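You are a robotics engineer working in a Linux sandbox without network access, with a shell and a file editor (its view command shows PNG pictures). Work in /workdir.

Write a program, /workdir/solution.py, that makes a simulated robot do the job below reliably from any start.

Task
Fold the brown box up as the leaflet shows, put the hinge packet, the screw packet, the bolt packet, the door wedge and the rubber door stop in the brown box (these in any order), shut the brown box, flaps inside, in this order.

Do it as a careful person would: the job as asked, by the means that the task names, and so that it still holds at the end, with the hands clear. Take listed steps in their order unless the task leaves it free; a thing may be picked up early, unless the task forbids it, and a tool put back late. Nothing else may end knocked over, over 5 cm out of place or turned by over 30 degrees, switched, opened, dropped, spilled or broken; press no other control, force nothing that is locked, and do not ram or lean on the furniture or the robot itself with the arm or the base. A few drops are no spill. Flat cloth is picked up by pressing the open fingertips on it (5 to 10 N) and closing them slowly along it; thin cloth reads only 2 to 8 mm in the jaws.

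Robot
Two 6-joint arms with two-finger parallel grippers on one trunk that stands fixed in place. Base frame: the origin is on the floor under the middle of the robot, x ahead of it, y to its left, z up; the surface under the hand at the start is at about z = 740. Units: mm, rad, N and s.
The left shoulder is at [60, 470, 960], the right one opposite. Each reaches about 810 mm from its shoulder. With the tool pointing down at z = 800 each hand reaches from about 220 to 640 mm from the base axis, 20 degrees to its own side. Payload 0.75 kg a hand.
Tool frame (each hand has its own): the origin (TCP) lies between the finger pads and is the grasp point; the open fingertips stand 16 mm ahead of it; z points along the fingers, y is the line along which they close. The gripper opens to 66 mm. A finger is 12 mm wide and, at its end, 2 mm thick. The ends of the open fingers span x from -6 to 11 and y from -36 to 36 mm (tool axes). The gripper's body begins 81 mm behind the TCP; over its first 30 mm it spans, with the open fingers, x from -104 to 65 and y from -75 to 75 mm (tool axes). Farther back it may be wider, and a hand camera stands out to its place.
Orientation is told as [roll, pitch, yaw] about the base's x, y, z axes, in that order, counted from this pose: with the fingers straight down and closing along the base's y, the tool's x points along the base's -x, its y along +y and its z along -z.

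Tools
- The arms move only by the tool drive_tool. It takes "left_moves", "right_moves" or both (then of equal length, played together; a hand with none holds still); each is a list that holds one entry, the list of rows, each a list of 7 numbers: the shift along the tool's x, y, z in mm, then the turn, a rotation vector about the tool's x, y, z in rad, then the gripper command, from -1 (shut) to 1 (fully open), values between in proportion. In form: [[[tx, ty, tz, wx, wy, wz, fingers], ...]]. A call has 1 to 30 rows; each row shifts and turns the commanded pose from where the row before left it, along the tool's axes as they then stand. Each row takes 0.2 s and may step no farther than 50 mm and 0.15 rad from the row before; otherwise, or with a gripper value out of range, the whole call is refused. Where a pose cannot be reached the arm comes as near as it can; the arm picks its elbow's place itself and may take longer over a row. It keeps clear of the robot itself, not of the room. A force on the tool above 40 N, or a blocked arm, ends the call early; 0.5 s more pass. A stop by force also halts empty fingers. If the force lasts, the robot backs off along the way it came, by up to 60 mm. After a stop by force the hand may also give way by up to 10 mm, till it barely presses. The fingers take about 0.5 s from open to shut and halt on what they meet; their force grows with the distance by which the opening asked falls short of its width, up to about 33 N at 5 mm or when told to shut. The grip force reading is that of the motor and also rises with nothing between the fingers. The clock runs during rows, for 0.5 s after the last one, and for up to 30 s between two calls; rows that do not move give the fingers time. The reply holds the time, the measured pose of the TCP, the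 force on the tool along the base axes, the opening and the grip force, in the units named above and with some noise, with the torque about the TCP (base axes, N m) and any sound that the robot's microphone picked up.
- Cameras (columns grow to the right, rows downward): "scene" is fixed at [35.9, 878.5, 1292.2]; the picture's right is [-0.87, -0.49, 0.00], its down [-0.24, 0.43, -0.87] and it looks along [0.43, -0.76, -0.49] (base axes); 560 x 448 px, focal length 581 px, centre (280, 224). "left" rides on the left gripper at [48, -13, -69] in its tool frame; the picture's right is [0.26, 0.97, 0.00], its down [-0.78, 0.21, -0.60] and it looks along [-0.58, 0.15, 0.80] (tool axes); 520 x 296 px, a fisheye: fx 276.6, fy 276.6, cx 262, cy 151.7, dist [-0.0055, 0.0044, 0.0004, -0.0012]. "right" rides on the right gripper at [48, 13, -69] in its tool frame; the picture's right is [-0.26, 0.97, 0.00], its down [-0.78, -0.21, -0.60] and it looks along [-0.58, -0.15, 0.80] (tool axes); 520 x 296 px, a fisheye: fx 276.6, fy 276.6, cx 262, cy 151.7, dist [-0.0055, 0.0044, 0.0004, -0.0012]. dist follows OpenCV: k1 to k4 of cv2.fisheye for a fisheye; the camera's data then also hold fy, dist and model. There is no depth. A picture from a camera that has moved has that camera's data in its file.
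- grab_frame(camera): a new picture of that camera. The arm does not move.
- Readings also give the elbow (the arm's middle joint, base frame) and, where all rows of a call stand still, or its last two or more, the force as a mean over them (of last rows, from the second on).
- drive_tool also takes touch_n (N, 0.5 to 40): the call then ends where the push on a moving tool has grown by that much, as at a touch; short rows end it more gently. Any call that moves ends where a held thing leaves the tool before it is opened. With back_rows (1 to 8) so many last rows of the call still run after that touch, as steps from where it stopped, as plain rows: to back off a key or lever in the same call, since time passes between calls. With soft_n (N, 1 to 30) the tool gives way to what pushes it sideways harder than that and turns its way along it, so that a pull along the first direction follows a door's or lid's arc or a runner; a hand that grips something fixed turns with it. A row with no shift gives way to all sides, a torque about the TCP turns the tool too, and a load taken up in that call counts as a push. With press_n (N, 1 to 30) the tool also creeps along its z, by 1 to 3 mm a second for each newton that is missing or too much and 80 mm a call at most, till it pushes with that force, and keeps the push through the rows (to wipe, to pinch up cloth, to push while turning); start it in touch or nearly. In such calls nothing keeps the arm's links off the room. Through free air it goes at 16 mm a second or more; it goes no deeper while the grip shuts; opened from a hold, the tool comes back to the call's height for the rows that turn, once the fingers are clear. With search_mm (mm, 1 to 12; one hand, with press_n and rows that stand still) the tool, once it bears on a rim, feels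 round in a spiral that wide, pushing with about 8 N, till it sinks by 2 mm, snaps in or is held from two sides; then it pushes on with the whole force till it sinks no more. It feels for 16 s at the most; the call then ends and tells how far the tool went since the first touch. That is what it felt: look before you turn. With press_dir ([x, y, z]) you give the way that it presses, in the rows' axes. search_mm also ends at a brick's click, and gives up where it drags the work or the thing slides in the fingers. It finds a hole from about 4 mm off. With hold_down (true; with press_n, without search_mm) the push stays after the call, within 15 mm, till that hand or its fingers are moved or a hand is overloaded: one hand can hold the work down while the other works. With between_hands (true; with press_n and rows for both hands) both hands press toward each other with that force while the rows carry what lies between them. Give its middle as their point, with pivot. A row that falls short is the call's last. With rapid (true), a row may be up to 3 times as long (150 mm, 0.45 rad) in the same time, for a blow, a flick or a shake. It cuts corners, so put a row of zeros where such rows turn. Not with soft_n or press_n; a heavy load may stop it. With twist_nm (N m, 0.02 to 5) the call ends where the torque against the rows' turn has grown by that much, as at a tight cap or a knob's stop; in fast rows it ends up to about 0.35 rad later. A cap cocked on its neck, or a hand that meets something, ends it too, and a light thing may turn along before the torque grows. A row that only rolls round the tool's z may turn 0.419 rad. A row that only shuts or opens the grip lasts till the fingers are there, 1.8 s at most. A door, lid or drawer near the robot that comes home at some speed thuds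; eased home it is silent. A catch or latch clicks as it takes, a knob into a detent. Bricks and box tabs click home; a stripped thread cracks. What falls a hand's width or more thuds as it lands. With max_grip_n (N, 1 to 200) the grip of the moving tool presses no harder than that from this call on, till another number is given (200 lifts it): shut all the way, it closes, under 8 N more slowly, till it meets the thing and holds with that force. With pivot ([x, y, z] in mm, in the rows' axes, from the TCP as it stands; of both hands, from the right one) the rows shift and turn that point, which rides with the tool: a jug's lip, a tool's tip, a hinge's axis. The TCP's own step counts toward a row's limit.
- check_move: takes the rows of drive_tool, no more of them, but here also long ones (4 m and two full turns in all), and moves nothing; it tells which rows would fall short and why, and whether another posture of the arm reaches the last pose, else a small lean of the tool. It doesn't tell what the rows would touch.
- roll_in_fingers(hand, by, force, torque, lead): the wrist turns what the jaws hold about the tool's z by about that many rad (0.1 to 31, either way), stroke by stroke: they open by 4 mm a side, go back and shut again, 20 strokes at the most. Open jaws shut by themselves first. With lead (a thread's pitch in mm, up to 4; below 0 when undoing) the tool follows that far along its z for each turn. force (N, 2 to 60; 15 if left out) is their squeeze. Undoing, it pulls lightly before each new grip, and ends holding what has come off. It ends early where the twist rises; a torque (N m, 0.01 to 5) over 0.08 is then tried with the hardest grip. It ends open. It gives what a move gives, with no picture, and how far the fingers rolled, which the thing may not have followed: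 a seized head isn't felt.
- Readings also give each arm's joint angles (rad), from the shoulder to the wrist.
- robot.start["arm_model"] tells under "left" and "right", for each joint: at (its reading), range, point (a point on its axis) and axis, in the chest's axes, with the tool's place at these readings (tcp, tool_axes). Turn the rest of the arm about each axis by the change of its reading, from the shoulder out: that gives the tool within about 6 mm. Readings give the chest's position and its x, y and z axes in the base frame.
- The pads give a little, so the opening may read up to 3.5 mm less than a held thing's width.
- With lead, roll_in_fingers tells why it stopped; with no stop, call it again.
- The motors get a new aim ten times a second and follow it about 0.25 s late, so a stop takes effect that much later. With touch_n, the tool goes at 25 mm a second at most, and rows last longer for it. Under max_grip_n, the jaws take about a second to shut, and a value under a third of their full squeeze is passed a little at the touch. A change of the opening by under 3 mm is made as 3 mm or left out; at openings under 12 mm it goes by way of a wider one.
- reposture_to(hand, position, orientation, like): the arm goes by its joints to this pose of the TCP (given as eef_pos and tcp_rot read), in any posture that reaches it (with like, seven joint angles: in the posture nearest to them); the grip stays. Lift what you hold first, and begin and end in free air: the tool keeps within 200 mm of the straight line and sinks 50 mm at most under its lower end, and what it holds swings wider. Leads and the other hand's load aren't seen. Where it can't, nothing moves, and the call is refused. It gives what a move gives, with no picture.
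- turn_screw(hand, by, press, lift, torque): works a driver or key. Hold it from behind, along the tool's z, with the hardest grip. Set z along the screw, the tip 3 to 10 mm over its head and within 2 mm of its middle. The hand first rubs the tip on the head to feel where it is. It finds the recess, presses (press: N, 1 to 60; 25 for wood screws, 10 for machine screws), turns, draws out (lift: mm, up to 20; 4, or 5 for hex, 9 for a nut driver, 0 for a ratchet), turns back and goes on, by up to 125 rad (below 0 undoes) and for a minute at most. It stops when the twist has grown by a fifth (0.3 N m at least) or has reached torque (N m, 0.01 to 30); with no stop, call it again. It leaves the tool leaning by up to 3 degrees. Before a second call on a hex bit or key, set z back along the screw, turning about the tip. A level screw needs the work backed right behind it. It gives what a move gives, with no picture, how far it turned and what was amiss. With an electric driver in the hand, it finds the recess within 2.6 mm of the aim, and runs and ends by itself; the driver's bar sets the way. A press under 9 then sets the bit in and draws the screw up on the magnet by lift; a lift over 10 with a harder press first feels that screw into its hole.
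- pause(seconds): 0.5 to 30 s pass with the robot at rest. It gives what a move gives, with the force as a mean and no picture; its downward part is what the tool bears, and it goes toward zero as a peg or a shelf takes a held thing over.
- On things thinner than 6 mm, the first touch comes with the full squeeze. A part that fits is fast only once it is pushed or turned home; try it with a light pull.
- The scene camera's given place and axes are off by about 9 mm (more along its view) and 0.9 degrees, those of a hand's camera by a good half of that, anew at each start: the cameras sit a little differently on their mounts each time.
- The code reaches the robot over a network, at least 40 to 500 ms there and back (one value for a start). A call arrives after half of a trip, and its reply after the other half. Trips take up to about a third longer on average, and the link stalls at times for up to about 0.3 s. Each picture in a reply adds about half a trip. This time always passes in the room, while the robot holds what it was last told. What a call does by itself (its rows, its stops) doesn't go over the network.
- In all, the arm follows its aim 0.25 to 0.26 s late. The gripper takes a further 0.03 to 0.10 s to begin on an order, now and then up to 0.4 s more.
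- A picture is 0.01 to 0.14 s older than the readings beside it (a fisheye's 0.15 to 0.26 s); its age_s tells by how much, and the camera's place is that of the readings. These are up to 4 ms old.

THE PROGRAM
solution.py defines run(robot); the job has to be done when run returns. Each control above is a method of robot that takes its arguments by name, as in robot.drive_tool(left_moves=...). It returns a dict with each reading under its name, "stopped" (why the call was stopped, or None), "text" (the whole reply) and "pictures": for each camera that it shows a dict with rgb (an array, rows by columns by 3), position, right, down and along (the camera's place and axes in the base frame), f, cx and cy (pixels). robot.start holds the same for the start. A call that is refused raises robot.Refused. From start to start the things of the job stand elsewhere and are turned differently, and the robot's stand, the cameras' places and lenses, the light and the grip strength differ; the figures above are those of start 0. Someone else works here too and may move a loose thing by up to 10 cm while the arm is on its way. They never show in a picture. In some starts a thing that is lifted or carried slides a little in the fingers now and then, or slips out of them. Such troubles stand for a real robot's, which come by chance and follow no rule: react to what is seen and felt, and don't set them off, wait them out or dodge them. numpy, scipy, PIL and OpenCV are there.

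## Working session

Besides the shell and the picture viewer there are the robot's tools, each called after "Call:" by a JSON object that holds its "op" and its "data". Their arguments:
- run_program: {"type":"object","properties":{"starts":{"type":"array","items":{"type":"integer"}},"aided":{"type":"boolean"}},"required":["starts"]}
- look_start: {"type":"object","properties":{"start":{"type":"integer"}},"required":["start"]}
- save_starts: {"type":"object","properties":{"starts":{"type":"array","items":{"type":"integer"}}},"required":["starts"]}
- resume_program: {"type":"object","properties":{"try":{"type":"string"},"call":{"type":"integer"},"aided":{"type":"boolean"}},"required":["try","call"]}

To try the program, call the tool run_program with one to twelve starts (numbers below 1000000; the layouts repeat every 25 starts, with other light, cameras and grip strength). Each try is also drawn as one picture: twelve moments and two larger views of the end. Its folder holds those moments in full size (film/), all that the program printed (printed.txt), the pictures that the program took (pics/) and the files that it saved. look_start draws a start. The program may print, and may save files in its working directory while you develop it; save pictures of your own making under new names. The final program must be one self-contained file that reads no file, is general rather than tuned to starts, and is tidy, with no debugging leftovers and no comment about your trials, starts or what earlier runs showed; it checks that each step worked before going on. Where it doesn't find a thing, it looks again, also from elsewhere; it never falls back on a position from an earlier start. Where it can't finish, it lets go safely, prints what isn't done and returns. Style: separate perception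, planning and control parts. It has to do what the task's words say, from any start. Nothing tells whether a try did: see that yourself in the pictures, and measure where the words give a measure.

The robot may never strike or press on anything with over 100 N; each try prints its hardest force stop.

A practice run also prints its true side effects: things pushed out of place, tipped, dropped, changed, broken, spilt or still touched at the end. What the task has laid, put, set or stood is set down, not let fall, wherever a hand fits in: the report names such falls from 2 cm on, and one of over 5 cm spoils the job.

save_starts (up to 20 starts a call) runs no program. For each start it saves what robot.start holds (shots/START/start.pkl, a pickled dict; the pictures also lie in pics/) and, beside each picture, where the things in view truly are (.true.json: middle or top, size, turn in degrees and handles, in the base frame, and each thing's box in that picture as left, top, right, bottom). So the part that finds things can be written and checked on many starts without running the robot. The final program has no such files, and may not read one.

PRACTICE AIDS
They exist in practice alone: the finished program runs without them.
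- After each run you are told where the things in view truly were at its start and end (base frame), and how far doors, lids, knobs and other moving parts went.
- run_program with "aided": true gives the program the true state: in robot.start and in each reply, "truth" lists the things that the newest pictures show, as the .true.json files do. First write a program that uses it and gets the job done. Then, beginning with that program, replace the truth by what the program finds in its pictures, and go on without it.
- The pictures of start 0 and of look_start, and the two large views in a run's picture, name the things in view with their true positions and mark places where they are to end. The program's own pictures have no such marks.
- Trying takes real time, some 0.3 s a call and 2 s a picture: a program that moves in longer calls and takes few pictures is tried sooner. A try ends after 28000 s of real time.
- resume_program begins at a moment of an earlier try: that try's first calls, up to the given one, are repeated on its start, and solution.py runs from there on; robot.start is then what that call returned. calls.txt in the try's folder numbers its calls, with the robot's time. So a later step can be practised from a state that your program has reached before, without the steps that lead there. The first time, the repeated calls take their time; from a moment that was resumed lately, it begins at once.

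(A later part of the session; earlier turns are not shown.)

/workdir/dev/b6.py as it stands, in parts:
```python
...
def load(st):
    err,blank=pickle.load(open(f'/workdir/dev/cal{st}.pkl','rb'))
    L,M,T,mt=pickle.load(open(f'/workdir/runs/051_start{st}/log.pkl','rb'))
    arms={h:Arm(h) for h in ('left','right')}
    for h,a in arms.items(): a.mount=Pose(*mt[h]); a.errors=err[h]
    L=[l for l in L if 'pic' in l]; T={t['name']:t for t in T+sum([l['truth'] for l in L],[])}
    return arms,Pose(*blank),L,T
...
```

View /workdir/runs/053_start12/film.png

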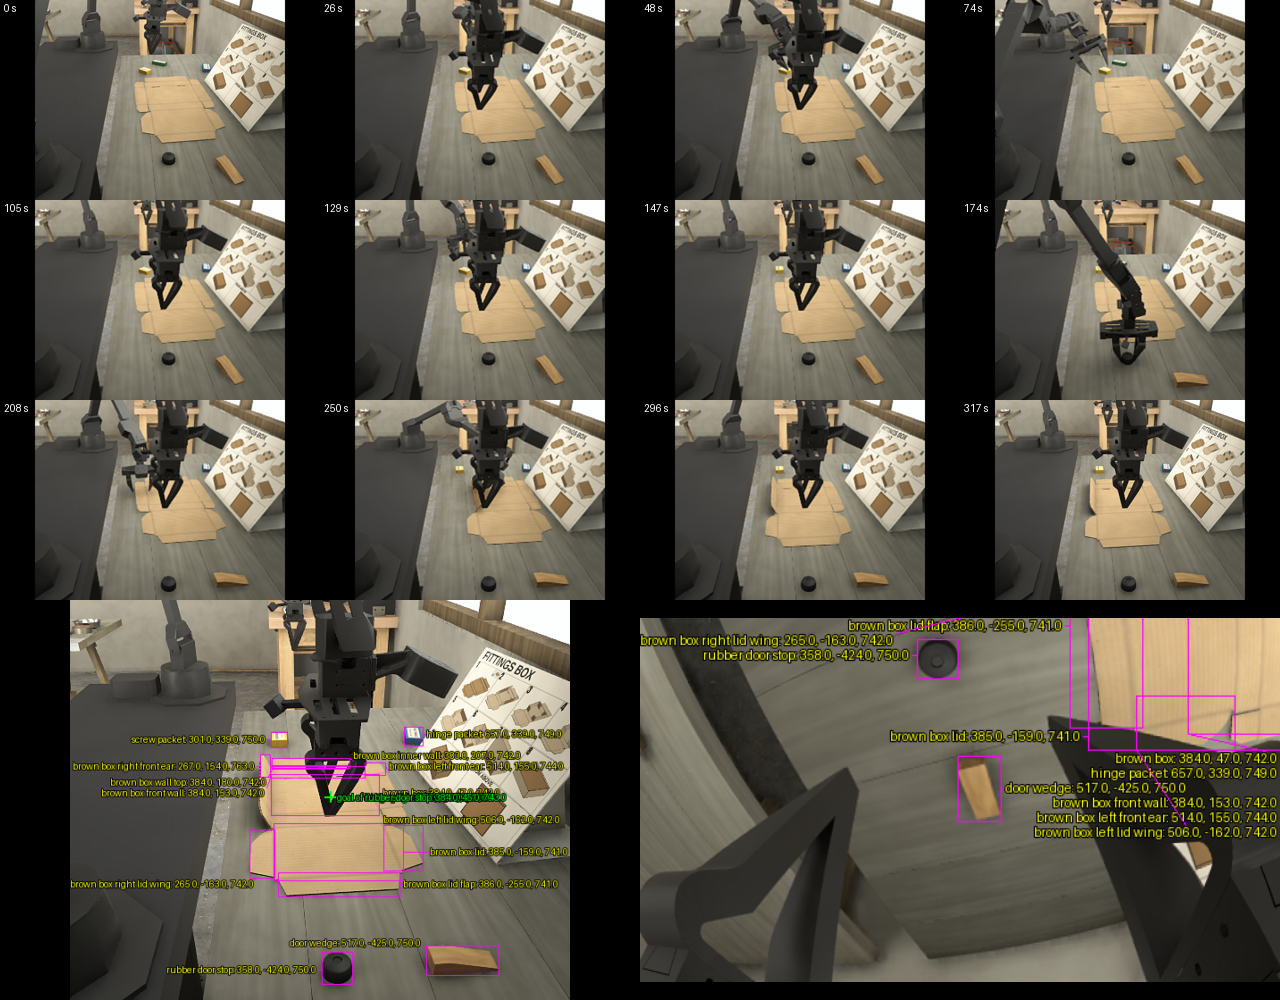

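```bash
cd /workdir && cat dev/prim.py dev/p2.py | head -220
```

```text
UP=np.array([0,0,1.])
def jaw(L,d,th,al):
    t,a=rad(th),rad(al)
    if th<=90+al: return L*np.cos(t-a)+1.4*np.sin(t-a)+d*np.cos(a)-1.4*np.sin(a)
    return (1.4+d*np.sin(t)+1.4*np.cos(t))/np.sin(t-a)
def plan(L,th0,peak,amax=38,slide=42,first=24):
    d=min(L+6,61-L*np.cos(rad(th0))-1.4*np.sin(rad(th0))); stick=[]; go=[]
    top=first if th0<7 else amax
    for al in np.arange(0,top+.1,top/8):
        th=al+np.degrees(np.arcsin(min(1,(L*np.sin(rad(th0))+d*np.sin(rad(al)))/L))); stick.append((al,th,jaw(L,d,th,al)))
        if th-al>=slide: break
    else: return d,stick,go
    end=peak if d>L*.72 else min(peak,132)
    for t in np.linspace(th,end,int((end-th)/8)+2)[1:]:
        al=max(al,min(38,t-65)) if t<140 else np.interp(t,[140,155,178],[38,32,7]); go.append((al,t,jaw(L,d,t,al)))
    return d,stick,go
def tilt_for(a,p,ax,lim=585):
    d=a.d
    for t in sorted(range(-40,41,4),key=abs):
        if all(reach(a.h,d.c+d.B@q,d.B@frame(-UP+np.tan(rad(t))*ax,np.cross(UP,ax)))<lim for q in p): return t
    raise ValueError('reach')
def crease(d,a,cp,out,L,th0,peak,F=17,z0=2.0,dbg=False,first=24,F2=None):
    out=np.array(out,float); cp=np.array(cp,float); ax=np.cross(out,UP)
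    dd,stick,go=plan(L,th0,peak,first=first); I=cp-out*dd+UP*z0
    tilt=tilt_for(a,[I+out*33+UP*16,I+out*33+UP*86,I-out*80+UP*0][:2],ax)
    R=a.best(cp,frame(-UP+np.tan(rad(tilt))*ax,out)); sg=np.sign(R[:,1]@out); sx=np.sign(R[:,0]@-UP) if abs(tilt)>1 else 0
    T=lambda al:rot(ax,al)@R
    O=lambda w:[5*sx,-(w/2+1)*sg,16]
    I=I-out; sn=(a.h,) if dbg else ()
    print('crease',cp,'th0',th0,'d',round(dd,1),'tilt',tilt,'stick',np.array(stick[-1]),'go',np.array(go[-1:]))
    a.go(I+UP*70,T(-2),66,O(66)).to(I+UP*20).run(fix=.6).to(I,f=[0,0,-2],step=5).to(f=[0,0,-F]).run()
    S=12 if th0<7 else 9
    a.to(w=stick[0][2]-10,jump=True,off=O(stick[0][2]),n=1).run(max_grip_n=S)
    for al,th,w in stick[1:]: a.to(R=T(al),off=O(w),w=w-8,rstep=.06)
    if a.rows: a.run(*sn)
    for al,th,w in go: a.to(R=T(al),off=O(w),w=max(0,w-2),rstep=.06,n=2,f=[0,0,-np.interp(th,[130,145],[F,F2 or F])])
    if go: a.to(n=2).run(*sn,max_grip_n=25 if F2 else 18)
    al,th,w=(go or stick)[-1]
    if go:
        a.to(f=[0,0,-6])
        for al,th,w in go[::-1]:
            if th<135: break
            a.to(R=T(al),off=O(w),w=w,rstep=.08)
        a.to(R=T(4),off=O(w),w=w,rstep=.08).to(off=O(66),w=66,f=[0,0,-3],n=5)
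    else: a.to(f=[0,0,-6]).to(R=T(max(al-14,0)),off=O(66),w=66,f=[0,0,-2],n=3)
    a.to(I+UP*5,f=[0,0,0]).to(I+UP*60,T(5)).run(a.h)
def fold(d,a,name,cp,out,L,peak,dbg=False,F2=None,tol=4):
    for k in range(6):
        th=d.ang(name) if 'brown box '+name in d.T else 0
        if th>0.63*(peak-17.5)-tol: break
        crease(d,a,cp,out,L,th,peak,dbg=dbg,F2=F2); d.relocate()
def park(a):
    s=-SGN[a.h]; d=a.d; a.point([0,0,16]).to(d.B.T@(np.array([330,s*330,900])-d.c),d.B.T@a.R if False else a.best(d.B.T@(np.array([330,s*330,900])-d.c),d.B.T@frame([0,0,-1],[1,0,0])),f=[0,0,0])
def lean(a,ps,y,z0=-UP,lim=588):
    """tool direction near z0 leaning toward the shoulder as needed (box frame)"""
    d=a.d; v=d.B.T@(d.c+d.B@ps[0]-SH[a.h]); v[2]=0; v=unit(v)
    for t in np.arange(0,1.2,.04):
        R=frame(unit(z0)+t*v,y)
        if all(reach(a.h,d.c+d.B@(p-R[:,2]*16),d.B@R)<lim for p in ps): return a.best(ps[0],R)
    raise ValueError('reach')
def hold(a,p,z0,y=(1,0,0),F=14,w=66,cam=None):
    p=np.array([*p,2.5]); R=lean(a,[p,p+UP*90],y,z0)
    if cam is not None and R[:,0]@cam<0: R=R@Rz(np.pi)
    a.go(p+UP*90,R,w,[0,0,16]).to(p+UP*20).run(fix=.7).to(p+UP*1.,f=[0,0,-4],step=5).run()
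    a.rows=[[0]*6+[w/33-1]]*10; a.run(press_n=F,hold_down=True,press_dir=list(map(float,a.cmd[1].T@-UP)))
    return p
def unhold(a,p): a.to(p+UP*20,f=[0,0,0],step=6).to(p+UP*110).run(fix=1)
def ear(d,a,sx,sy,peak=155,dbg=True,r=32,z=20):
    H=np.array([sx*106.55,sy*78.2,z]); Q=lambda e:Rz(rad(e)*sx*sy); P=lambda e:H+Q(e)@[0,sy*r,0]
    R=frame(-UP,[1,0,0]); R=min((R,R@Rz(np.pi)),key=lambda R:max(abs(ik(a.h,d.c+d.B@(P(e)+UP*16),d.B@Q(e)@R)[5]) for e in range(0,peak+1,5)))
    o=np.array([sx*10,0,0])
    a.go(P(0)+o+UP*80,R,66,[0,0,16]).to(P(0)+o+UP*55).run(fix=.6).to(P(0)+o,step=15).to(P(0),w=0,n=3).to(n=2).run(*([a.h] if dbg else []),max_grip_n=200)
    for e in np.linspace(0,peak,21)[1:]:
        a.to(P(e),Q(e)@R,rstep=.14)
    a.to(n=2).run('scene')
    for e in np.linspace(peak,85,10)[1:]: a.to(P(e),Q(e)@R,rstep=.14)
    a.to(w=40,n=2).to(P(e)+UP*80).run('scene',fix=.3)
def slide(d,c,yaw,F=6,pts=((0,-40),(0,170))):
    A=[(a,np.array([*p,2.5])) for a,p in zip((d.L,d.R),pts)]; Rs={}
    for a,p in A:
        s=np.sign(p[1]); Rs[a]=a.best(p,frame([0,-s*.25,-1],[1,0,0])); a.go(p+UP*90,Rs[a],66,[0,0,16]).to(p+UP*20)
    d.run(fix=.7)
    for a,p in A: a.to(p,step=5).to(f=[0,0,-F])
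    d.run()
    loc={a:a.btip()*[1,1,0]+[0,0,2.5] for a,p in A}
    c1=np.array([*c,740.]); dy=(rad(yaw)-np.arctan2(d.B[1,0],d.B[0,0])+np.pi)%(2*np.pi)-np.pi; n=int(max(np.linalg.norm(c1-d.c),abs(dy)*200)/12)+1; dc=(c1-d.c)/n
    for k in range(n):
        d.c=d.c+dc; d.B=Rz(dy/n)@d.B
        for a,p in A: a.to(loc[a],Rs[a])
    d.run(); ex={a:np.zeros(3) for a,p in A}
    for k in range(3):
        e={a:(loc[a]-a.btip())*[1,1,0] for a,p in A}
        if max(np.linalg.norm(v) for v in e.values())<4: break
        for a,p in A: ex[a]+=e[a]; a.to(loc[a]+ex[a],step=6)
        d.run()
    for a,p in A: a.to(loc[a],n=2).to(f=[0,0,0]).to(loc[a]+UP*8).to(loc[a]+UP*120)
    d.run('left',fix=.5); d.relocate()

U=lambda a:np.array([0,-np.cos(rad(a)),np.sin(rad(a))])
HF=np.array([0,-81.55,1.4])
def chain(ph,ps,r=44.7): return HF+48.05*U(ph)+6.7*U(ph+ps/2)+r*U(ph+ps)
def topang(d): return d.ang('wall top')+d.ang('inner wall')
def roll(d,a,dbg=True,r=32):
    ps=topang(d); R=a.best(HF,frame(-UP,[0,1,0])); sg=np.sign(R[1,1]); T=lambda al:rot([1,0,0],al)@R; O=lambda w:[0,(w/2+1)*sg,16]
    E=chain(0,ps); p=np.array([0,E[1]-18,3])
    a.go(p+[0,0,90],T(38),0,O(0)).to(p+[0,0,25]).run(fix=.6).to(p,step=6).to([0,E[1]+5,3],step=6).run(a.h)
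    for ph in np.arange(0,91,5):
        p2=ps+np.interp(ph,[0,10,90],[10,22,25]); al=np.interp(ph,[15,70],[38,0]); b=ph+p2; fb=107-al
        tip=chain(ph,p2)-np.interp(ph,[0,60,90],[24,22,44.7-r])*U(min(b,fb))-U(b+90)*3; tip[2]=max(tip[2],3)
        w=np.interp(ph,[50,85],[0,66])
        a.to(tip,T(al),w=w,off=O(w),step=12)
        if dbg and ph in (90,): a.run(a.h)
    for p in np.arange(p2+8,181,8):
        tip=chain(92,p,r)-U(182+p)*3; w=np.interp(p,[80,120],[66,0]); w=min(66,max(w,tip[1]+85))
        a.to(tip,w=w,off=O(w),step=8)
        if dbg and any(p<=k<p+8 for k in (70,95,120,150)): a.run(a.h)
    a.to(w=0,n=3,jump=True).to(n=3).run(a.h,'scene',max_grip_n=200)
    a.to(w=50,off=O(50),p=tip+[0,20,0],n=3).to(tip+[0,20,90]).run(a.h,'scene')
def push(d,a,cp,out,L,th0,peak,r=34,M=.2,dbg=(),Fend=14):
    """outer finger sweeps a flap that already stands clear of the table up to peak"""
    out=np.array(out,float); cp=np.array(cp,float)+UP*1.4; ax=np.cross(out,UP)
    E=lambda t:out*np.cos(rad(t))+UP*np.sin(rad(t)); N=lambda t:E(t+90)
    def P(t):
        if t>=90: return cp+E(t)*r-N(t)*1.4
        c=cp+E(t)*L-N(t)*1.4; return c-UP*min(L-r,c[2]-1)
    ts=np.linspace(th0,peak,int((peak-th0)/6)+2)
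    tilt=tilt_for(a,[P(t)-out*33+UP*16 for t in ts]+[P(th0)-out*20+UP*90],ax)
    R=a.best(cp,frame(-UP+np.tan(rad(tilt))*ax,out)); sg=np.sign(R[:,1]@out); O=[0,33*sg,16]
    p=P(th0)+out*12; top=max(p[2]+20,L*np.sin(rad(th0))+15)
    print('push',cp,'tilt',tilt)
    a.go([p[0],p[1],top+30],R,66,O).to([p[0],p[1],top]).run(fix=.6).to(p,step=12).to(P(th0),step=6)
    for t in ts[1:]:
        F=min(1,(t-th0)/65)*M*1000/r+np.interp(t,[140,165],[0,Fend-M*1000/r])
        a.to(P(t),f=N(t)*F)
        if any(t-6<k<=t for k in dbg): a.run(a.h)
    a.to(n=3).run(a.h)
    for t in np.linspace(peak,105,8)[1:]: a.to(P(t),f=[0,0,0])
    a.to(P(95)+out*12).to(P(95)+out*12+UP*60).run(a.h,fix=.4)
def drag(d,a,p,y,c,yaw):
    p=np.array(p,float); R=a.best(p,frame(-UP,y))
    a.go(p+UP*70,R,40,[0,0,16]).to(p+UP*40).run(fix=.6).to(p,step=15).to(w=0,n=3).to(n=2).run(max_grip_n=200)
    c1=np.array([*c,740.]); dy=(rad(yaw)-np.arctan2(d.B[1,0],d.B[0,0])+np.pi)%(2*np.pi)-np.pi; n=int(max(np.linalg.norm(c1-d.c),abs(dy)*200)/15)+1; dc=(c1-d.c)/n
    for k in range(n):
        d.c=d.c+dc; d.B=Rz(dy/n)@d.B; a.to(p,R)
    a.to(n=2).to(w=40,n=2).to(p+UP*70).run(a.h,fix=.4); d.relocate()
V=lambda a:np.array([0,np.cos(rad(a)),np.sin(rad(a))])
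HB=np.array([0,81.55,1.4])
def lidpt(bw,ld,l,n=0): return HB+48.05*V(bw)+l*V(bw+ld)+n*V(bw+ld+90)
def liftlid(d,b,sx=-1,peak=85,lean=40,l=95):
    P=lambda t:lidpt(t,0,l,12)+[sx*100.5,0,0]; Z=lambda t:-V(90-lean+t)
    R0=frame(Z(0),[1,0,0]); T=lambda t:rot([1,0,0],t)@R0
    if R0[2,0]<0: R0=R0@Rz(np.pi)
    print([np.degrees(ik(b.h,d.c+d.B@(P(t)-Z(t)*16),d.B@T(t))).round() for t in (0,peak/2,peak)])
    b.go(P(0)+UP*90,R0,36,[0,0,16]).to(P(0)+UP*45).run(fix=.6).to(P(0),step=12).to(w=0,n=3).to(n=2).run(b.h,max_grip_n=200)
    for t in np.linspace(0,peak,18)[1:]: b.to(P(t),T(t))
    b.to(n=2).run('scene')
    for t in np.linspace(peak,38,9)[1:]: b.to(P(t),T(t))
    b.to(w=40,n=3).to(P(38)-Z(38)*70).run('scene',fix=.3)
def shut(d,a,b,z,p):
    bw0=max(0,d.ang('back wall')); ld0=d.ang('lid')
    def T(t):
        R=frame(-V(90-np.interp(t,[60,150],[45,20])),[1,0,0]); return R if R[:,0]@V(135)>0 else R@Rz(np.pi)
    def P(t):
        bw=np.interp(t,[bw0+ld0,100,145,180],[bw0,60,85,90]); return lidpt(bw,t-bw,110,-np.interp(t,[90,180],[9,1.4]))
    t0=bw0+ld0; p0=P(t0)+[0,70,-10]
    b.to(b.btip()*[1,1,0]+UP*200).go([0,p0[1]+10,200],T(t0),66,[0,0,16]).to(p0).run(fix=.5)
    for t in np.arange(t0,135,6):
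        b.to(P(t),T(t),step=20)
        if 80<t<=86 or 110<t<=116: b.run('left')
    b.run('left')
    a.to(w=36,n=3).to(p-z*70).to([0,-230,130]).run('scene','left')
    for t in np.arange(136,181,4):
        b.to(P(t),T(t),f=V(t+90)*2.5,step=20)
        if t in (152,160,168,180): b.run('left')
    b.to(f=[0,-6,-10]).to(n=3).run('scene','left')
    b.to(f=[0,0,0]).to(P(180)+UP*20,step=5).run('left').to(P(180)+UP*80,step=10).run('scene','left')
def flaplift(d,b,peak=45):
    P=lambda t:lidpt(t,0,153.15-3.4+.03*t,16); al=lambda t:np.interp(t,[0,peak],[8,peak-2])
    R0=b.best(P(0),frame(-UP,[0,1,0])); T=lambda t:rot([1,0,0],al(t))@R0
    b.go(P(0)+UP*80,T(0),40,[0,0,16]).to(P(0)+UP*45).run(fix=.6).to(P(0),step=12).to(w=0,n=3).to(n=2).run(b.h,max_grip_n=12)
    for t in np.linspace(0,peak,10)[1:]: b.to(P(t),T(t),f=V(t+90)*1.5)
    b.to(n=2).run('scene')
    for t in np.linspace(peak,20,6)[1:]: b.to(P(t),T(t),f=[0,0,0])
    b.to(w=40,n=3).to(P(20)-T(20)[:,2]*60).run('scene',fix=.3)
def shut(d,a,b,z,p):
    t0=np.degrees(np.arcsin((d.T['brown box lid']['centre'][2]-741.4)/124.6)); print('t0',t0); R0=b.best(np.array([0,200,100]),frame(-V(45),[0,1,0]))
    T=lambda t:rot([1,0,0],np.interp(t,[100,160],[0,18]))@R0
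    P=lambda t:lidpt(min(t,90),max(0,t-90),np.interp(t,[20,90],[120,110]),-np.interp(t,[15,30],[9,3]))
    p0=P(t0)+[0,60,-20]
    b.go([0,p0[1],140],T(t0),0,[0,0,16]).to(p0).run(fix=.5).to(P(t0)-UP*20)
    for t in np.arange(t0,135,5):
        b.to(P(t),T(t),step=20,f=V(t+90)*2)
        if any(k<t<=k+5 for k in (50,85,110)): b.run('scene')
    b.run('scene')
    a.to(w=36,n=3,f=[0,0,0]).to(p-z*70).to([0,-230,130]).run('left')
    for t in np.arange(136,181,4):
        b.to(P(t),T(t),f=V(t+90)*2.5,step=20)
        if t in (152,160,168,180): b.run('left')
    b.to(f=[0,-6,-10]).to(n=3).run('scene','left')
    b.to(f=[0,0,0]).to(P(180)+UP*20,step=5).run('left').to(P(180)+UP*80,step=10).run('scene','left')
def liftlid(d,b,sx=1,peak=65,lean=22,l=80,tx=10):
    P=lambda t:lidpt(t,0,l,14)+[sx*100,0,0]
    R0=rot([0,1,0],-tx*sx)@frame(-V(90-lean),[1,0,0]); R0=R0 if R0[1,0]<0 else R0@Rz(np.pi); T=lambda t:rot([1,0,0],t)@R0
    Q=[np.degrees(ik(b.h,d.c+d.B@(P(t)-T(t)[:,2]*16),d.B@T(t))).round() for t in (0,peak/2,peak)]; print(Q)
    if max(abs(q[5]) for q in Q)>165: R0=R0@Rz(np.pi)
    b.go(P(0)+UP*90,R0,36,[0,0,16]).to(P(0)+UP*45-[sx*5,0,0]).run(fix=.6).to(P(0),step=12).to(w=0,n=3).to(n=2).run(b.h,max_grip_n=200)
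    for t in np.linspace(0,peak,16)[1:]: b.to(P(t),T(t))
    b.to(n=2).run('scene')
    for t in np.linspace(peak,27,9)[1:]: b.to(P(t),T(t))
    b.to(w=40,n=3).to(P(27)-T(27)[:,2]*70).run('scene',fix=.3)
def unbend(d,b,cp,out,th0,th):
    out=np.array(out,float); cp=np.array(cp,float)+UP*1.4; ax=np.cross(out,UP); E=lambda t:out*np.cos(rad(t))+UP*np.sin(rad(t))
    R=b.best(cp,frame(-UP,out)); T=lambda t:rot(ax,t-90)@R
    b.go(cp+UP*90,T(th0),36,[0,0,16]).to(cp+E(th0)*55).run(fix=.7).to(cp+E(th0)*10,step=12).to(w=0,n=3).to(n=2).run(max_grip_n=200)
    for t in np.linspace(th0,th,6)[1:]: b.to(cp+E(t)*10,T(t))
    b.to(n=2).run(b.h).to(cp+E(90)*10,T(90),w=30,n=3).to(cp+UP*80).run(b.h,fix=.3); d.relocate()
```

```bash
cd /workdir && cat > dev/lg.py <<'P'
# lg.py run a b : readings of calls a..b
import sys,glob,pickle,numpy as np
np.set_printoptions(precision=1,suppress=True,linewidth=200)
r=sorted(glob.glob('/workdir/runs/'+sys.argv[1]+'*'))[-1]; L,S=pickle.load(open(r+'/log.pkl','rb'))
a,b=int(sys.argv[2]),int(sys.argv[3]); hs=sys.argv[4] if len(sys.argv)>4 else 'lr'
for k,n,d in L:
    if a<=n<=b and k=='d':
        print(n,'%.0f'%d['t'],*['%s %s rot%s F%s w%.1f g%.0f'%(h[0],np.array(d[h+'_eef_pos']),np.degrees(d[h+'_tcp_rot']).round(),np.array(d[h+'_contact_force']).round(),d[h+'_width'],d[h+'_finger_force']) for h in('left','right') if h[0] in hs],*[d[x] for x in d if x in('miss','heard')],(d['stopped'] or '')[:40])
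P
python3 dev/lg.py 053 86 143 l
```

```text
86 192 l [301.8  90.5 776.7] rot[  3.   0. -90.] F[ 0. -0.  3.] w66.0 g0 
87 194 l [298.9  89.4 756.4] rot[  3.  -0. -90.] F[-1.  2. 26.] w65.8 g0 
88 196 l [302.6  89.9 756.9] rot[  3.  -0. -90.] F[-3.  6. 23.] w57.7 g11 
89 198 l [315.6  94.  763.3] rot[-22.   0. -89.] F[-5.  7. 21.] w50.4 g0 
90 201 l [303.4  90.8 834.1] rot[ -3.   0. -90.] F[ 4. -4. -2.] w66.0 g0 
91 202 l [336.1 143.9 925.6] rot[  2.   0. -89.] F[ 5. -5.  1.] w66.0 g0 
93 206 l [303.8  85.5 773.2] rot[  3.  -0. -90.] F[0. 0. 2.] w66.0 g0 
94 208 l [300.7  88.3 756.9] rot[  3.  -0. -90.] F[ 2. -0. 21.] w66.0 g0 
95 209 l [304.7  88.9 757.1] rot[  3.  -0. -90.] F[-4.  4. 19.] w58.2 g7 
96 213 l [322.1  94.1 765.8] rot[-36.   1. -90.] F[-6.  9. 22.] w52.7 g8 
97 215 l [321.5  93.8 764.6] rot[-36.   1. -90.] F[ 0. -0.  3.] w47.4 g2 stopped in row 2 (left hand): the held t
98 217 l [306.7  83.9 843.4] rot[ -2.  -1. -90.] F[ 4. -6. -2.] w65.8 g0 
99 218 l [339.2 139.6 938.9] rot[  3.  -0. -89.] F[ 5. -6.  0.] w65.8 g0 
101 222 l [316.4  82.9 784.6] rot[  4.  -1. -91.] F[-0. -1.  2.] w65.8 g0 
102 223 l [314.2  85.4 775.1] rot[  3.  -0. -91.] F[-0.  0.  1.] w65.8 g0 
103 225 l [312.4  89.4 756.6] rot[  3.   0. -90.] F[-1.  0. 24.] w65.3 g0 
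104 226 l [316.5  89.6 756.9] rot[  3.   0. -90.] F[-1.  2. 19.] w57.3 g7 
105 230 l [336.5  94.7 764.1] rot[-36.   1. -90.] F[-8.  8. 21.] w46.5 g8 
106 233 l [319.8  89.8 832.1] rot[ -2.  -0. -90.] F[ 5. -6. -2.] w65.8 g0 
107 234 l [342.3 143.6 927.3] rot[  3.   0. -90.] F[ 4. -6. -1.] w65.8 g0 
109 238 l [338.5  88.4 775.8] rot[  3.   0. -91.] F[ 1. -1.  2.] w65.8 g0 
110 239 l [334.   85.5 773.6] rot[  3.   0. -91.] F[-1.  3.  2.] w65.8 g0 
111 241 l [333.4  84.5 756.9] rot[  3.   0. -91.] F[-0.  2. 18.] w66.0 g0 
112 242 l [338.6  84.5 757.2] rot[  3.   0. -91.] F[-1.  4. 19.] w55.4 g7 
113 244 l [341.8  85.7 759.1] rot[ -3.   1. -91.] F[-4.  8. 20.] w53.1 g5 
114 250 l [367.5  86.5 754.1] rot[-36.   1. -91.] F[-8.  8. 20.] w15.2 g0 
115 255 l [337.8  78.4 836.1] rot[ -2.  -0. -91.] F[-1. -1. -3.] w66.0 g0 
116 256 l [362.5 137.5 930.3] rot[  2.   0. -91.] F[ 5. -6. -0.] w66.0 g0 
118 260 l [333.1  41.8 819. ] rot[ 13.  -0. -91.] F[0. 0. 1.] w43.9 g0 
119 263 l [335.6  45.  780.6] rot[ 14.   0. -91.] F[-0.  2.  5.] w2.1 g28 
120 266 l [271.3  43.8 846.6] rot[ 14.  -0. -93.] F[ 0. -0. -4.] w43.9 g0 
121 268 l [370.3 129.9 930.9] rot[  2.   0. -92.] F[-0.  0. -3.] w66.0 g0 
123 272 l [514.2  76.7 775.8] rot[  1.  -7. -92.] F[-0. -0.  1.] w66.0 g0 
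124 275 l [514.3  77.1 756.7] rot[  1.  -7. -92.] F[ 4. -3. 20.] w66.0 g0 
125 276 l [512.9  77.1 757.2] rot[  1.  -7. -92.] F[ 6. -4. 13.] w62.8 g10 
126 278 l [499.   73.6 770.4] rot[ 26.  -7. -96.] F[ 7. -6.  8.] w50.6 g0 
127 281 l [515.4  73.7 840.7] rot[  8.  -8. -93.] F[-1. -1. -3.] w65.5 g0 
128 283 l [431.9 135.6 930.8] rot[  3.   1. -92.] F[ 7. -5. -0.] w65.5 g0 
130 286 l [512.8  76.8 773.9] rot[  1.  -7. -92.] F[ 1. -1.  2.] w65.5 g0 
131 288 l [512.5  76.6 756.5] rot[  1.  -7. -92.] F[ 2. -2. 21.] w66.0 g1 
132 290 l [511.6  76.5 756.8] rot[  1.  -7. -92.] F[ 4. -2. 14.] w63.2 g11 
133 292 l [496.9  71.9 770.5] rot[ 26.  -7. -96.] F[ 4. -4. 11.] w50.6 g0 
134 295 l [512.5  69.3 836.6] rot[  8.  -7. -93.] F[ 1. -0. -4.] w66.0 g0 
135 296 l [429.1 130.1 929.8] rot[  2.   1. -91.] F[ 6. -5. -0.] w66.0 g0 
137 300 l [514.8  72.2 773.6] rot[  1.  -7. -92.] F[-1. -0.  1.] w66.0 g0 
138 302 l [513.7  73.3 756.7] rot[  1.  -7. -92.] F[ 3. -3. 20.] w66.0 g0 
139 304 l [511.8  73.2 757. ] rot[  1.  -7. -92.] F[ 7. -4. 13.] w62.1 g10 
140 306 l [498.5  71.1 770.1] rot[ 26.  -7. -96.] F[ 5. -6.  9.] w49.7 g0 
141 309 l [515.1  71.3 840.7] rot[  8.  -8. -93.] F[-0.  0. -2.] w66.0 g0 
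142 310 l [428.2 129.  928.3] rot[  3.   1. -92.] F[ 8. -6. -1.] w66.0 g0 
```

```bash
cd /workdir && grep -l "^crease" runs/*/printed.txt | tail -8; f=$(grep -l "^crease.*th0 0" runs/*/printed.txt | tail -4); for x in $f; do echo $x; grep -v '^$' $x | grep -A5 -m1 "^crease" | cut -c1-260; done; sed -n 1,120p dev/lib.py 2>/dev/null | head -130; ls dev
```

```text
runs/029_start12/printed.txt
runs/030_start12/printed.txt
runs/031_start12/printed.txt
runs/037_start12/printed.txt
runs/038_start12/printed.txt
runs/042_start12/printed.txt
runs/043_start12/printed.txt
runs/050_start12/printed.txt
runs/031_start12/printed.txt
crease [   0. -132.    0.] th0 0.76 d 12.0 tilt 0 stick [38.  47.4 57.2] go []
l t 269.9 [   0. -119.   22.] at [   0.5 -113.9   27.3] F [-0.9  0.5  2.2] w 66.0 0.0
l t 272.2 [   0. -119.    2.] at [   5.3 -118.7    0.6] F [ 1.9 -2.1 21.2] w 65.8 0.1
l t 273.8 [   0. -119.    2.] at [   5.2 -118.6    0.4] F [ 5.4 -6.4 22.2] w 60.3 10.2
l t 278.0 [   0. -119.    2.] at [   3.1 -117.6    0.7] F [ 5.8 -6.1 25.6] w 54.7 10.1
l t 280.8 [   0. -119.   62.] at [   2.5 -119.    58.8] F [-6.   6.  -2.2] w 65.8 0.0
runs/037_start12/printed.txt
crease [   0. -132.    0.] th0 0.6649999999999999 d 12.0 tilt 0 stick [38.  47.3 57.2] go []
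l t 327.5 [   0. -119.   22.] at [  -0.4 -117.6   24.5] F [-0.3  1.8  1.9] w 65.5 0.1
l t 329.9 [   0. -119.    2.] at [   2.7 -120.6    1. ] F [-2.7  3.3 18.3] w 66.0 0.4
l t 331.3 [   0. -119.    2.] at [   2.9 -120.8    0.8] F [ 2.3 -2.8 18.9] w 58.4 11.0
l t 335.3 [   0. -119.    2.] at [   3.3 -121.2    0.5] F [ 10.1 -11.5  24.8] w 54.1 9.5
l t 338.0 [   0. -119.   62.] at [  -1.5 -119.7   59.5] F [-4.8  5.2 -1.5] w 65.5 0.1
runs/042_start12/printed.txt
crease [102. 230.   0.] th0 0.4 d 20.7 tilt 0 stick [24.  36.5 58. ] go []
r t 431.8 [ 80.3 230.   22. ] at [ 79.  230.4  26.8] F [-1.  -0.3  2.2] w 66.0 0.0
r t 434.6 [ 80.3 230.    2. ] at [ 81.2 232.1   6.8] F [2.1 0.6 3.8] w 65.8 0.1 ('stopped in row 8 (right hand)', 'the force on the tool passed its limit at 40 N (the readings are from after the stop); the commanded pose is now the measured one')
STOP stopped in row 8 (right hand): the force on the tool passed its limit at 40 N (the readings are from after the stop); the commanded pose is now the me
      left {'wall top': 80.8, 'front wall': 89.5, 'inner wall': 98.3, 'right back ear': 86.3, 'left front ear': 89.6} [([397.0, -7.0, 742.0], -180.0, 0)]
      right {'wall top': 80.8, 'front wall': 89.5, 'inner wall': 98.3, 'right back ear': 86.3, 'left side': 88.9} [([397.0, -7.0, 742.0], -180.0, 0)]
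runs/043_start12/printed.txt
crease [102. 230.   0.] th0 0 d 20.7 tilt 0 stick [24.  36.1 58. ] go []
r t 433.0 [ 80.3 230.   26. ] at [ 78.1 229.2  31.5] F [-1.4 -1.3  1.4] w 65.8 0.1
r t 435.1 [ 80.3 230.    6. ] at [ 80.4 232.3   7. ] F [ 2.5  4.9 21.4] w 65.5 0.1
r t 436.5 [ 80.3 230.    6. ] at [ 79.8 232.    6.5] F [ 5.1  4.2 20.5] w 57.5 10.4
r t 439.1 [ 80.3 230.    6. ] at [ 77.8 232.1   5.1] F [ 4.9  5.7 17.3] w 50.8 0.0
r t 441.4 [ 80.3 230.   66. ] at [ 74.9 227.6  65.7] F [-3.7 -3.8 -2.8] w 66.0 0.1
a1.py
a2.py
a3.py
a4.py
a5.py
a6.py
a7.py
a8.py
b1.py
b2.py
b3.py
b4.py
b5.py
b6.py
b7.py
b8.py
b9.py
base0.py
base1.py
base2.py
base3.py
cal12.pkl
cal16.pkl
cal21.pkl
cal5.pkl
cal7.pkl
dbg.py
e1.py
e10.py
e11.py
e12.py
e13.py
e14.py
e15.py
e16.py
e17.py
e18.py
e19.py
e2.py
e20.py
e21.py
e22.py
e23.py
e24.py
e25.py
e26.py
e27.py
e28.py
e29.py
e3.py
e4.py
e5.py
e6.py
e7.py
e8.py
e9.py
fits.pkl
h1.py
h2.py
h3.py
kin.py
lay.pkl
lay.py
lg.py
m21.pkl
o0
o1
outl.py
p2.py
prim.py
prog.py
tex.png
vis0.py
```

```bash
cd /workdir && for r in 029 030 042 043; do echo $r; grep -v '^$' runs/${r}*/printed.txt | grep "^crease" | cut -c1-120 | head -14; done; grep -v '^$' runs/029*/printed.txt | grep -A7 -m2 "^crease" | cut -c1-200;  grep -v '^$' runs/030*/printed.txt | grep -A7 -m1 "^crease" | cut -c1-200; cat dev/base3.py | head -80
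```

```text
029
crease [-106.5  -40.     0. ] th0 65 d 39.4 tilt 0 stick [ 0. 65. 61.] go [[ 28.7 158.   19.2]]
030
crease [-106.5  -40.     0. ] th0 65 d 39.4 tilt 0 stick [ 0. 65. 61.] go [[ 28.7 158.   19.2]]
crease [106.5 -20.    0. ] th0 72 d 44.8 tilt 0 stick [ 0. 72. 61.] go [[ 28.7 158.   21.8]]
042
crease [102. 230.   0.] th0 0.4 d 20.7 tilt 0 stick [24.  36.5 58. ] go []
043
crease [102. 230.   0.] th0 0 d 20.7 tilt 0 stick [24.  36.1 58. ] go []
crease [102. 230.   0.] th0 0.3 d 20.7 tilt 0 stick [24.  36.4 58. ] go []
crease [102. 230.   0.] th0 16.2 d 21.9 tilt 0 stick [38.  75.9 49.1] go []
crease [102. 230.   0.] th0 39.2 d 28.9 tilt 0 stick [ 4.8 48.5 58.8] go [[ 38. 132.  22.]]
crease [102. 230.   0.] th0 71.0 d 46.3 tilt 0 stick [ 0.  71.  60.7] go [[ 10.3 175.   15.4]]
crease [-102.  240.    0.] th0 0.3 d 20.7 tilt 0 stick [24.  36.4 58. ] go []
crease [-102.  240.    0.] th0 14.0 d 21.6 tilt 0 stick [38.  72.8 50. ] go []
crease [-102.  240.    0.] th0 34.8 d 27.1 tilt 0 stick [ 9.5 52.5 56.9] go [[ 38.  132.   20.7]]
crease [-102.  240.    0.] th0 42.0 d 30.1 tilt 0 stick [ 0. 42. 61.] go [[ 10.3 175.   10. ]]
crease [-102.  240.    0.] th0 74.0 d 46.3 tilt 0 stick [ 0.  74.  58.8] go [[ 10.3 175.   15.4]]
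crease [  0.  282.7   0. ] th0 0.5 d 21.7 tilt 0 stick [24.  37.5 57.8] go []
crease [  0.  282.7   0. ] th0 14.3 d 22.6 tilt 0 stick [38.  74.9 49.2] go []
crease [  0.  282.7   0. ] th0 36.3 d 28.5 tilt 0 stick [ 9.5 54.9 56.5] go [[  7.  178.    6.4]]
crease [  0.  282.7   0. ] th0 79.8 d 45.3 tilt 0 stick [ 0.  79.8 53.6] go [[  7.  178.   10.1]]
crease [-106.5  -40.     0. ] th0 65 d 39.4 tilt 0 stick [ 0. 65. 61.] go [[ 28.7 158.   19.2]]
Traceback (most recent call last):
  File "solution.py", line 238, in run
    crease(d,a,[-106.55,-40,0],[-1,0,0],48.2,65,158,dbg=True,F2=24); d.relocate()
crease [-106.5  -40.     0. ] th0 65 d 39.4 tilt 0 stick [ 0. 65. 61.] go [[ 28.7 158.   19.2]]
l t 109.7 [-66.2 -40.   22. ] at [-65.2 -37.7  23.6] F [-0.5  1.7  2.3] w 65.8 0.1
l t 112.2 [-66.2 -40.    2. ] at [-62.6 -40.9   0.7] F [ 3.5 -3.3 20.2] w 65.1 0.1
l t 113.1 [-66.2 -40.    2. ] at [-64.8 -40.9   0.6] F [-3.6  3.3 17.2] w 62.1 4.5
l t 120.8 [-66.2 -40.    2. ] at [-68.2 -40.8   6.1] F [-2.2  0.3 17.8] w 18.6 4.9
      left {'left side': 143.6, 'left front ear': -15.6, 'left back ear': -15.8, 'right side': 71.6} [([367.0, 76.0, 741.0], -173.0, 0)]
l t 126.7 [-66.2 -40.   62. ] at [-65.2 -40.1  58.7] F [-0.5  0.3 -3.1] w 65.8 0.0
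      left {'left side': 81.5, 'left front ear': -3.3, 'left back ear': -3.7, 'right side': 71.6} [([354.0, 69.0, 742.0], -171.0, 0)]
import cv2, pickle, time, os, json
np.set_printoptions(precision=1,suppress=True,linewidth=200)
rad=np.radians
def pose(o,h): return np.array(o[h+'_eef_pos'],float), rpy2R(o[h+'_tcp_rot'])
def unit(v): v=np.array(v,float); return v/np.linalg.norm(v)
def frame(z,y):
    z=unit(z); y=np.array(y,float); y=unit(y-z*(y@z)); return np.array([np.cross(y,z),y,z]).T
def rot(ax,deg): return Rot.from_rotvec(unit(ax)*rad(deg)).as_matrix()
def grav(h,q):
    p,R,P,A=fk(h,q,True); e=P[2]; w=P[3]
    m=[(1.0,(P[1]+e)/2+ (e-P[1])*.2,1),(0.8,(e+w)/2,2),(0.9,w+R[:,2]*80,5)]
    t=np.zeros(6)
    for mm,c,k in m:
        for j in range(k+1): t[j]+=np.dot(np.cross((c-P[j])/1000,[0,0,-9.81*mm]),A[j])
    return t
CAL={'left':(np.radians([-1,.76,-1.33,1.87,1.21,-.15]),np.radians([0,-.06,.31,-.04,.03,0])),'right':(np.radians([-.69,-.94,-.26,3.,.07,1.92]),np.radians([0,.02,.21,1.46,.84,0]))}
KP=np.array([75,250,220,50,50,20.]); FR=np.array([6,12,8,2,2,4])/1000; BIAS=np.array([0,-4,0,0,-3,0])/1000
LOG=[]
class Arm:
    """goal: point p (world) of tool offset off, orientation R, force f, opening w"""
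    def __init__(s,d,h):
        s.d=d; s.h=h; s.cmd=pose(d.o,h); s.w=66. if d.o[h+'_width']>62 else max(0,d.o[h+'_width']-6); s.off=np.array([0,0,16.]); s.f=np.zeros(3); s.fr=np.zeros(6); s.p,s.R=s.tip(); s.rows=[]
    def dq(s,q): return CAL[s.h][0]+CAL[s.h][1]*grav(s.h,q)
    def tip(s):
        q=ik(s.h,*pose(s.d.o,s.h)); p,R=fk(s.h,q+s.dq(q)); return p+R@s.off,R
    def btip(s): return s.d.B.T@(s.tip()[0]-s.d.c)
    def joints(s,p,R):
        q=ik(s.h,p,R); assert q is not None,(s.h,p,reach(s.h,p,R)); return q-s.dq(q)
    def best(s,p,R):
        d=s.d; return min((R,R@Rz(np.pi)),key=lambda r:abs(ik(s.h,d.c+d.B@p-d.B@r[:,2]*16,d.B@r)[5]))
    def point(s,off):
        off=np.array(off,float); s.p=s.p+s.R@(off-s.off); s.off=off; return s
    def to(s,p=None,R=None,f=None,w=None,off=None,step=35,rstep=.13,n=1,jump=False):
        d=s.d; h=s.h
        p1=s.p if p is None else d.c+d.B@np.array(p,float); R1=s.R if R is None else d.B@R; f1=s.f if f is None else d.B@np.array(f,float); w1=s.w if w is None else w; o1=s.off if off is None else np.array(off,float)
        rv=Rot.from_matrix(s.R.T@R1).as_rotvec(); n=max(n,int(np.ceil(max(np.linalg.norm(p1-s.p)/step,np.linalg.norm(o1-s.off)/step,np.linalg.norm(rv)/rstep,np.linalg.norm(f1-s.f)/4))))
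        qp=s.joints(s.p-s.R@s.off,s.R); pc,Rc=s.cmd
        for k in range(1,n+1):
            u=k/n; pt,Rt,f,o=s.p+(p1-s.p)*u,s.R@Rot.from_rotvec(rv*u).as_matrix(),s.f+(f1-s.f)*u,s.off+(o1-s.off)*u
            q=s.joints(pt-Rt@o,Rt); s.fr=np.clip(s.fr+(q-qp)*1.5,-FR,FR); qp=q; J=jac(h,q)
            tau=(J[:3].T@f+J[3:].T@np.cross(Rt@o,f))/1000
            p,R=fk(h,q+tau/KP+s.fr*.8+BIAS)
            rv2=Rot.from_matrix(Rc.T@R).as_rotvec(); m=int(max(np.linalg.norm(p-pc)/49,np.linalg.norm(rv2)/.148))+1; dp=(p-pc)/m
            for i in range(m):
                s.rows.append([*map(float,Rc.T@dp),*map(float,rv2/m),float(np.clip((w1 if jump else s.w+(w1-s.w)*u)/33-1,-1,1))]); Rc=Rc@Rot.from_rotvec(rv2/m).as_matrix()
            pc,Rc=p,R
        s.cmd=(pc,Rc); s.p,s.R,s.f,s.w,s.off=p1,R1,f1,w1,o1
        return s
    def go(s,p,R,w=None,off=None):
        d=s.d; h=s.h
        if off is not None: s.point(off)
        p0=d.B.T@(s.p-d.c); p=np.array(p,float); w0=s.w; w=w0 if w is None else w
        q0=ik(h,s.p-s.R@s.off,s.R); q1=ik(h,d.c+d.B@(p-R@s.off),d.B@R); R0=d.B.T@s.R
        z0,z1=R0[:,2],R[:,2]; ax=np.cross(z0,z1); sw=unit(ax)*np.arcsin(min(1,np.linalg.norm(ax))) if np.linalg.norm(ax)>1e-6 else np.zeros(3)
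        M=(Rot.from_rotvec(sw).as_matrix()@R0).T@R; tw=np.arctan2(M[1,0],M[0,0]); best=None
        for t in (tw,tw-2*np.pi*np.sign(tw)):
            n=int(max(np.linalg.norm(p-p0)/38,np.hypot(t,np.linalg.norm(sw))/.125))+1
            path=[(p0+(p-p0)*u,Rot.from_rotvec(sw*u).as_matrix()@R0@Rz(t*u)) for u in np.arange(1,n+1)/n]
            qs=np.array([q0]+[ik(h,d.c+d.B@(a-b@s.off),d.B@b) for a,b in path])
            if np.abs(np.diff(qs[:,5])).max()<2: break
        for k,(a,b) in enumerate(path): s.to(a,b,f=[0,0,0],w=w0+(w-w0)*min(1,(k+1)/min(n,4)),step=40,rstep=.135)
        return s
    def run(s,*snap,**kw): s.d.run(*snap,**kw); return s
class Dev:
    def __init__(s,robot,c,yaw):
        s.r=robot; s.o=robot.start; s.keys=set(s.o)|{'left_mean force','right_mean force','stops so far'}; s.c=np.array([*c,740.]); s.B=Rz(rad(yaw)); s.L=Arm(s,'left'); s.R=Arm(s,'right'); s.T={}
    def run(s,*snap,fix=0,**kw):
        A=[a for a in (s.L,s.R) if a.rows]; n=max(len(a.rows) for a in A)
        for a in A: a.rows+=[[0]*6+[a.rows[-1][6]]]*(n-len(a.rows))
        for i in range(0,n,30):
            s.o=s.r.drive_tool(**{a.h+'_moves':[a.rows[i:i+30]] for a in A},**kw)
            if s.o['stopped'] or any('reach' in k for k in s.o): break
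        for a in A:
            a.rows=[]; LOG.append((a.h,a.cmd,{k:v for k,v in s.o.items() if k.startswith(a.h)},kw,s.o['stopped'])); pickle.dump(LOG,open('log.pkl','wb'))
            if fix: a.cmd=fk(a.h,ik(a.h,*a.cmd)+fix*(ik(a.h,*pose(s.o,a.h))-a.joints(a.p-a.R@a.off,a.R)))
            print(a.h[0],'t',s.o['t'],s.B.T@(a.p-s.c),'at',a.btip(),'F',s.B.T@s.o[a.h+'_contact_force'],'w',s.o[a.h+'_width'],s.o[a.h+'_finger_force'],*[(k,str(v)[:150]) for k,v in s.o.items() if k not in s.keys and 'allow' not in k and 'still' not in k])
        if s.o['stopped'] or any('short' in k or 'reach' in k for k in s.o):
            print('STOP',str(s.o['stopped'])[:150]); s.snap('left','right','scene'); print('\n'*2000); raise SystemExit
        s.snap(*snap)
    def snap(s,*cs):
```

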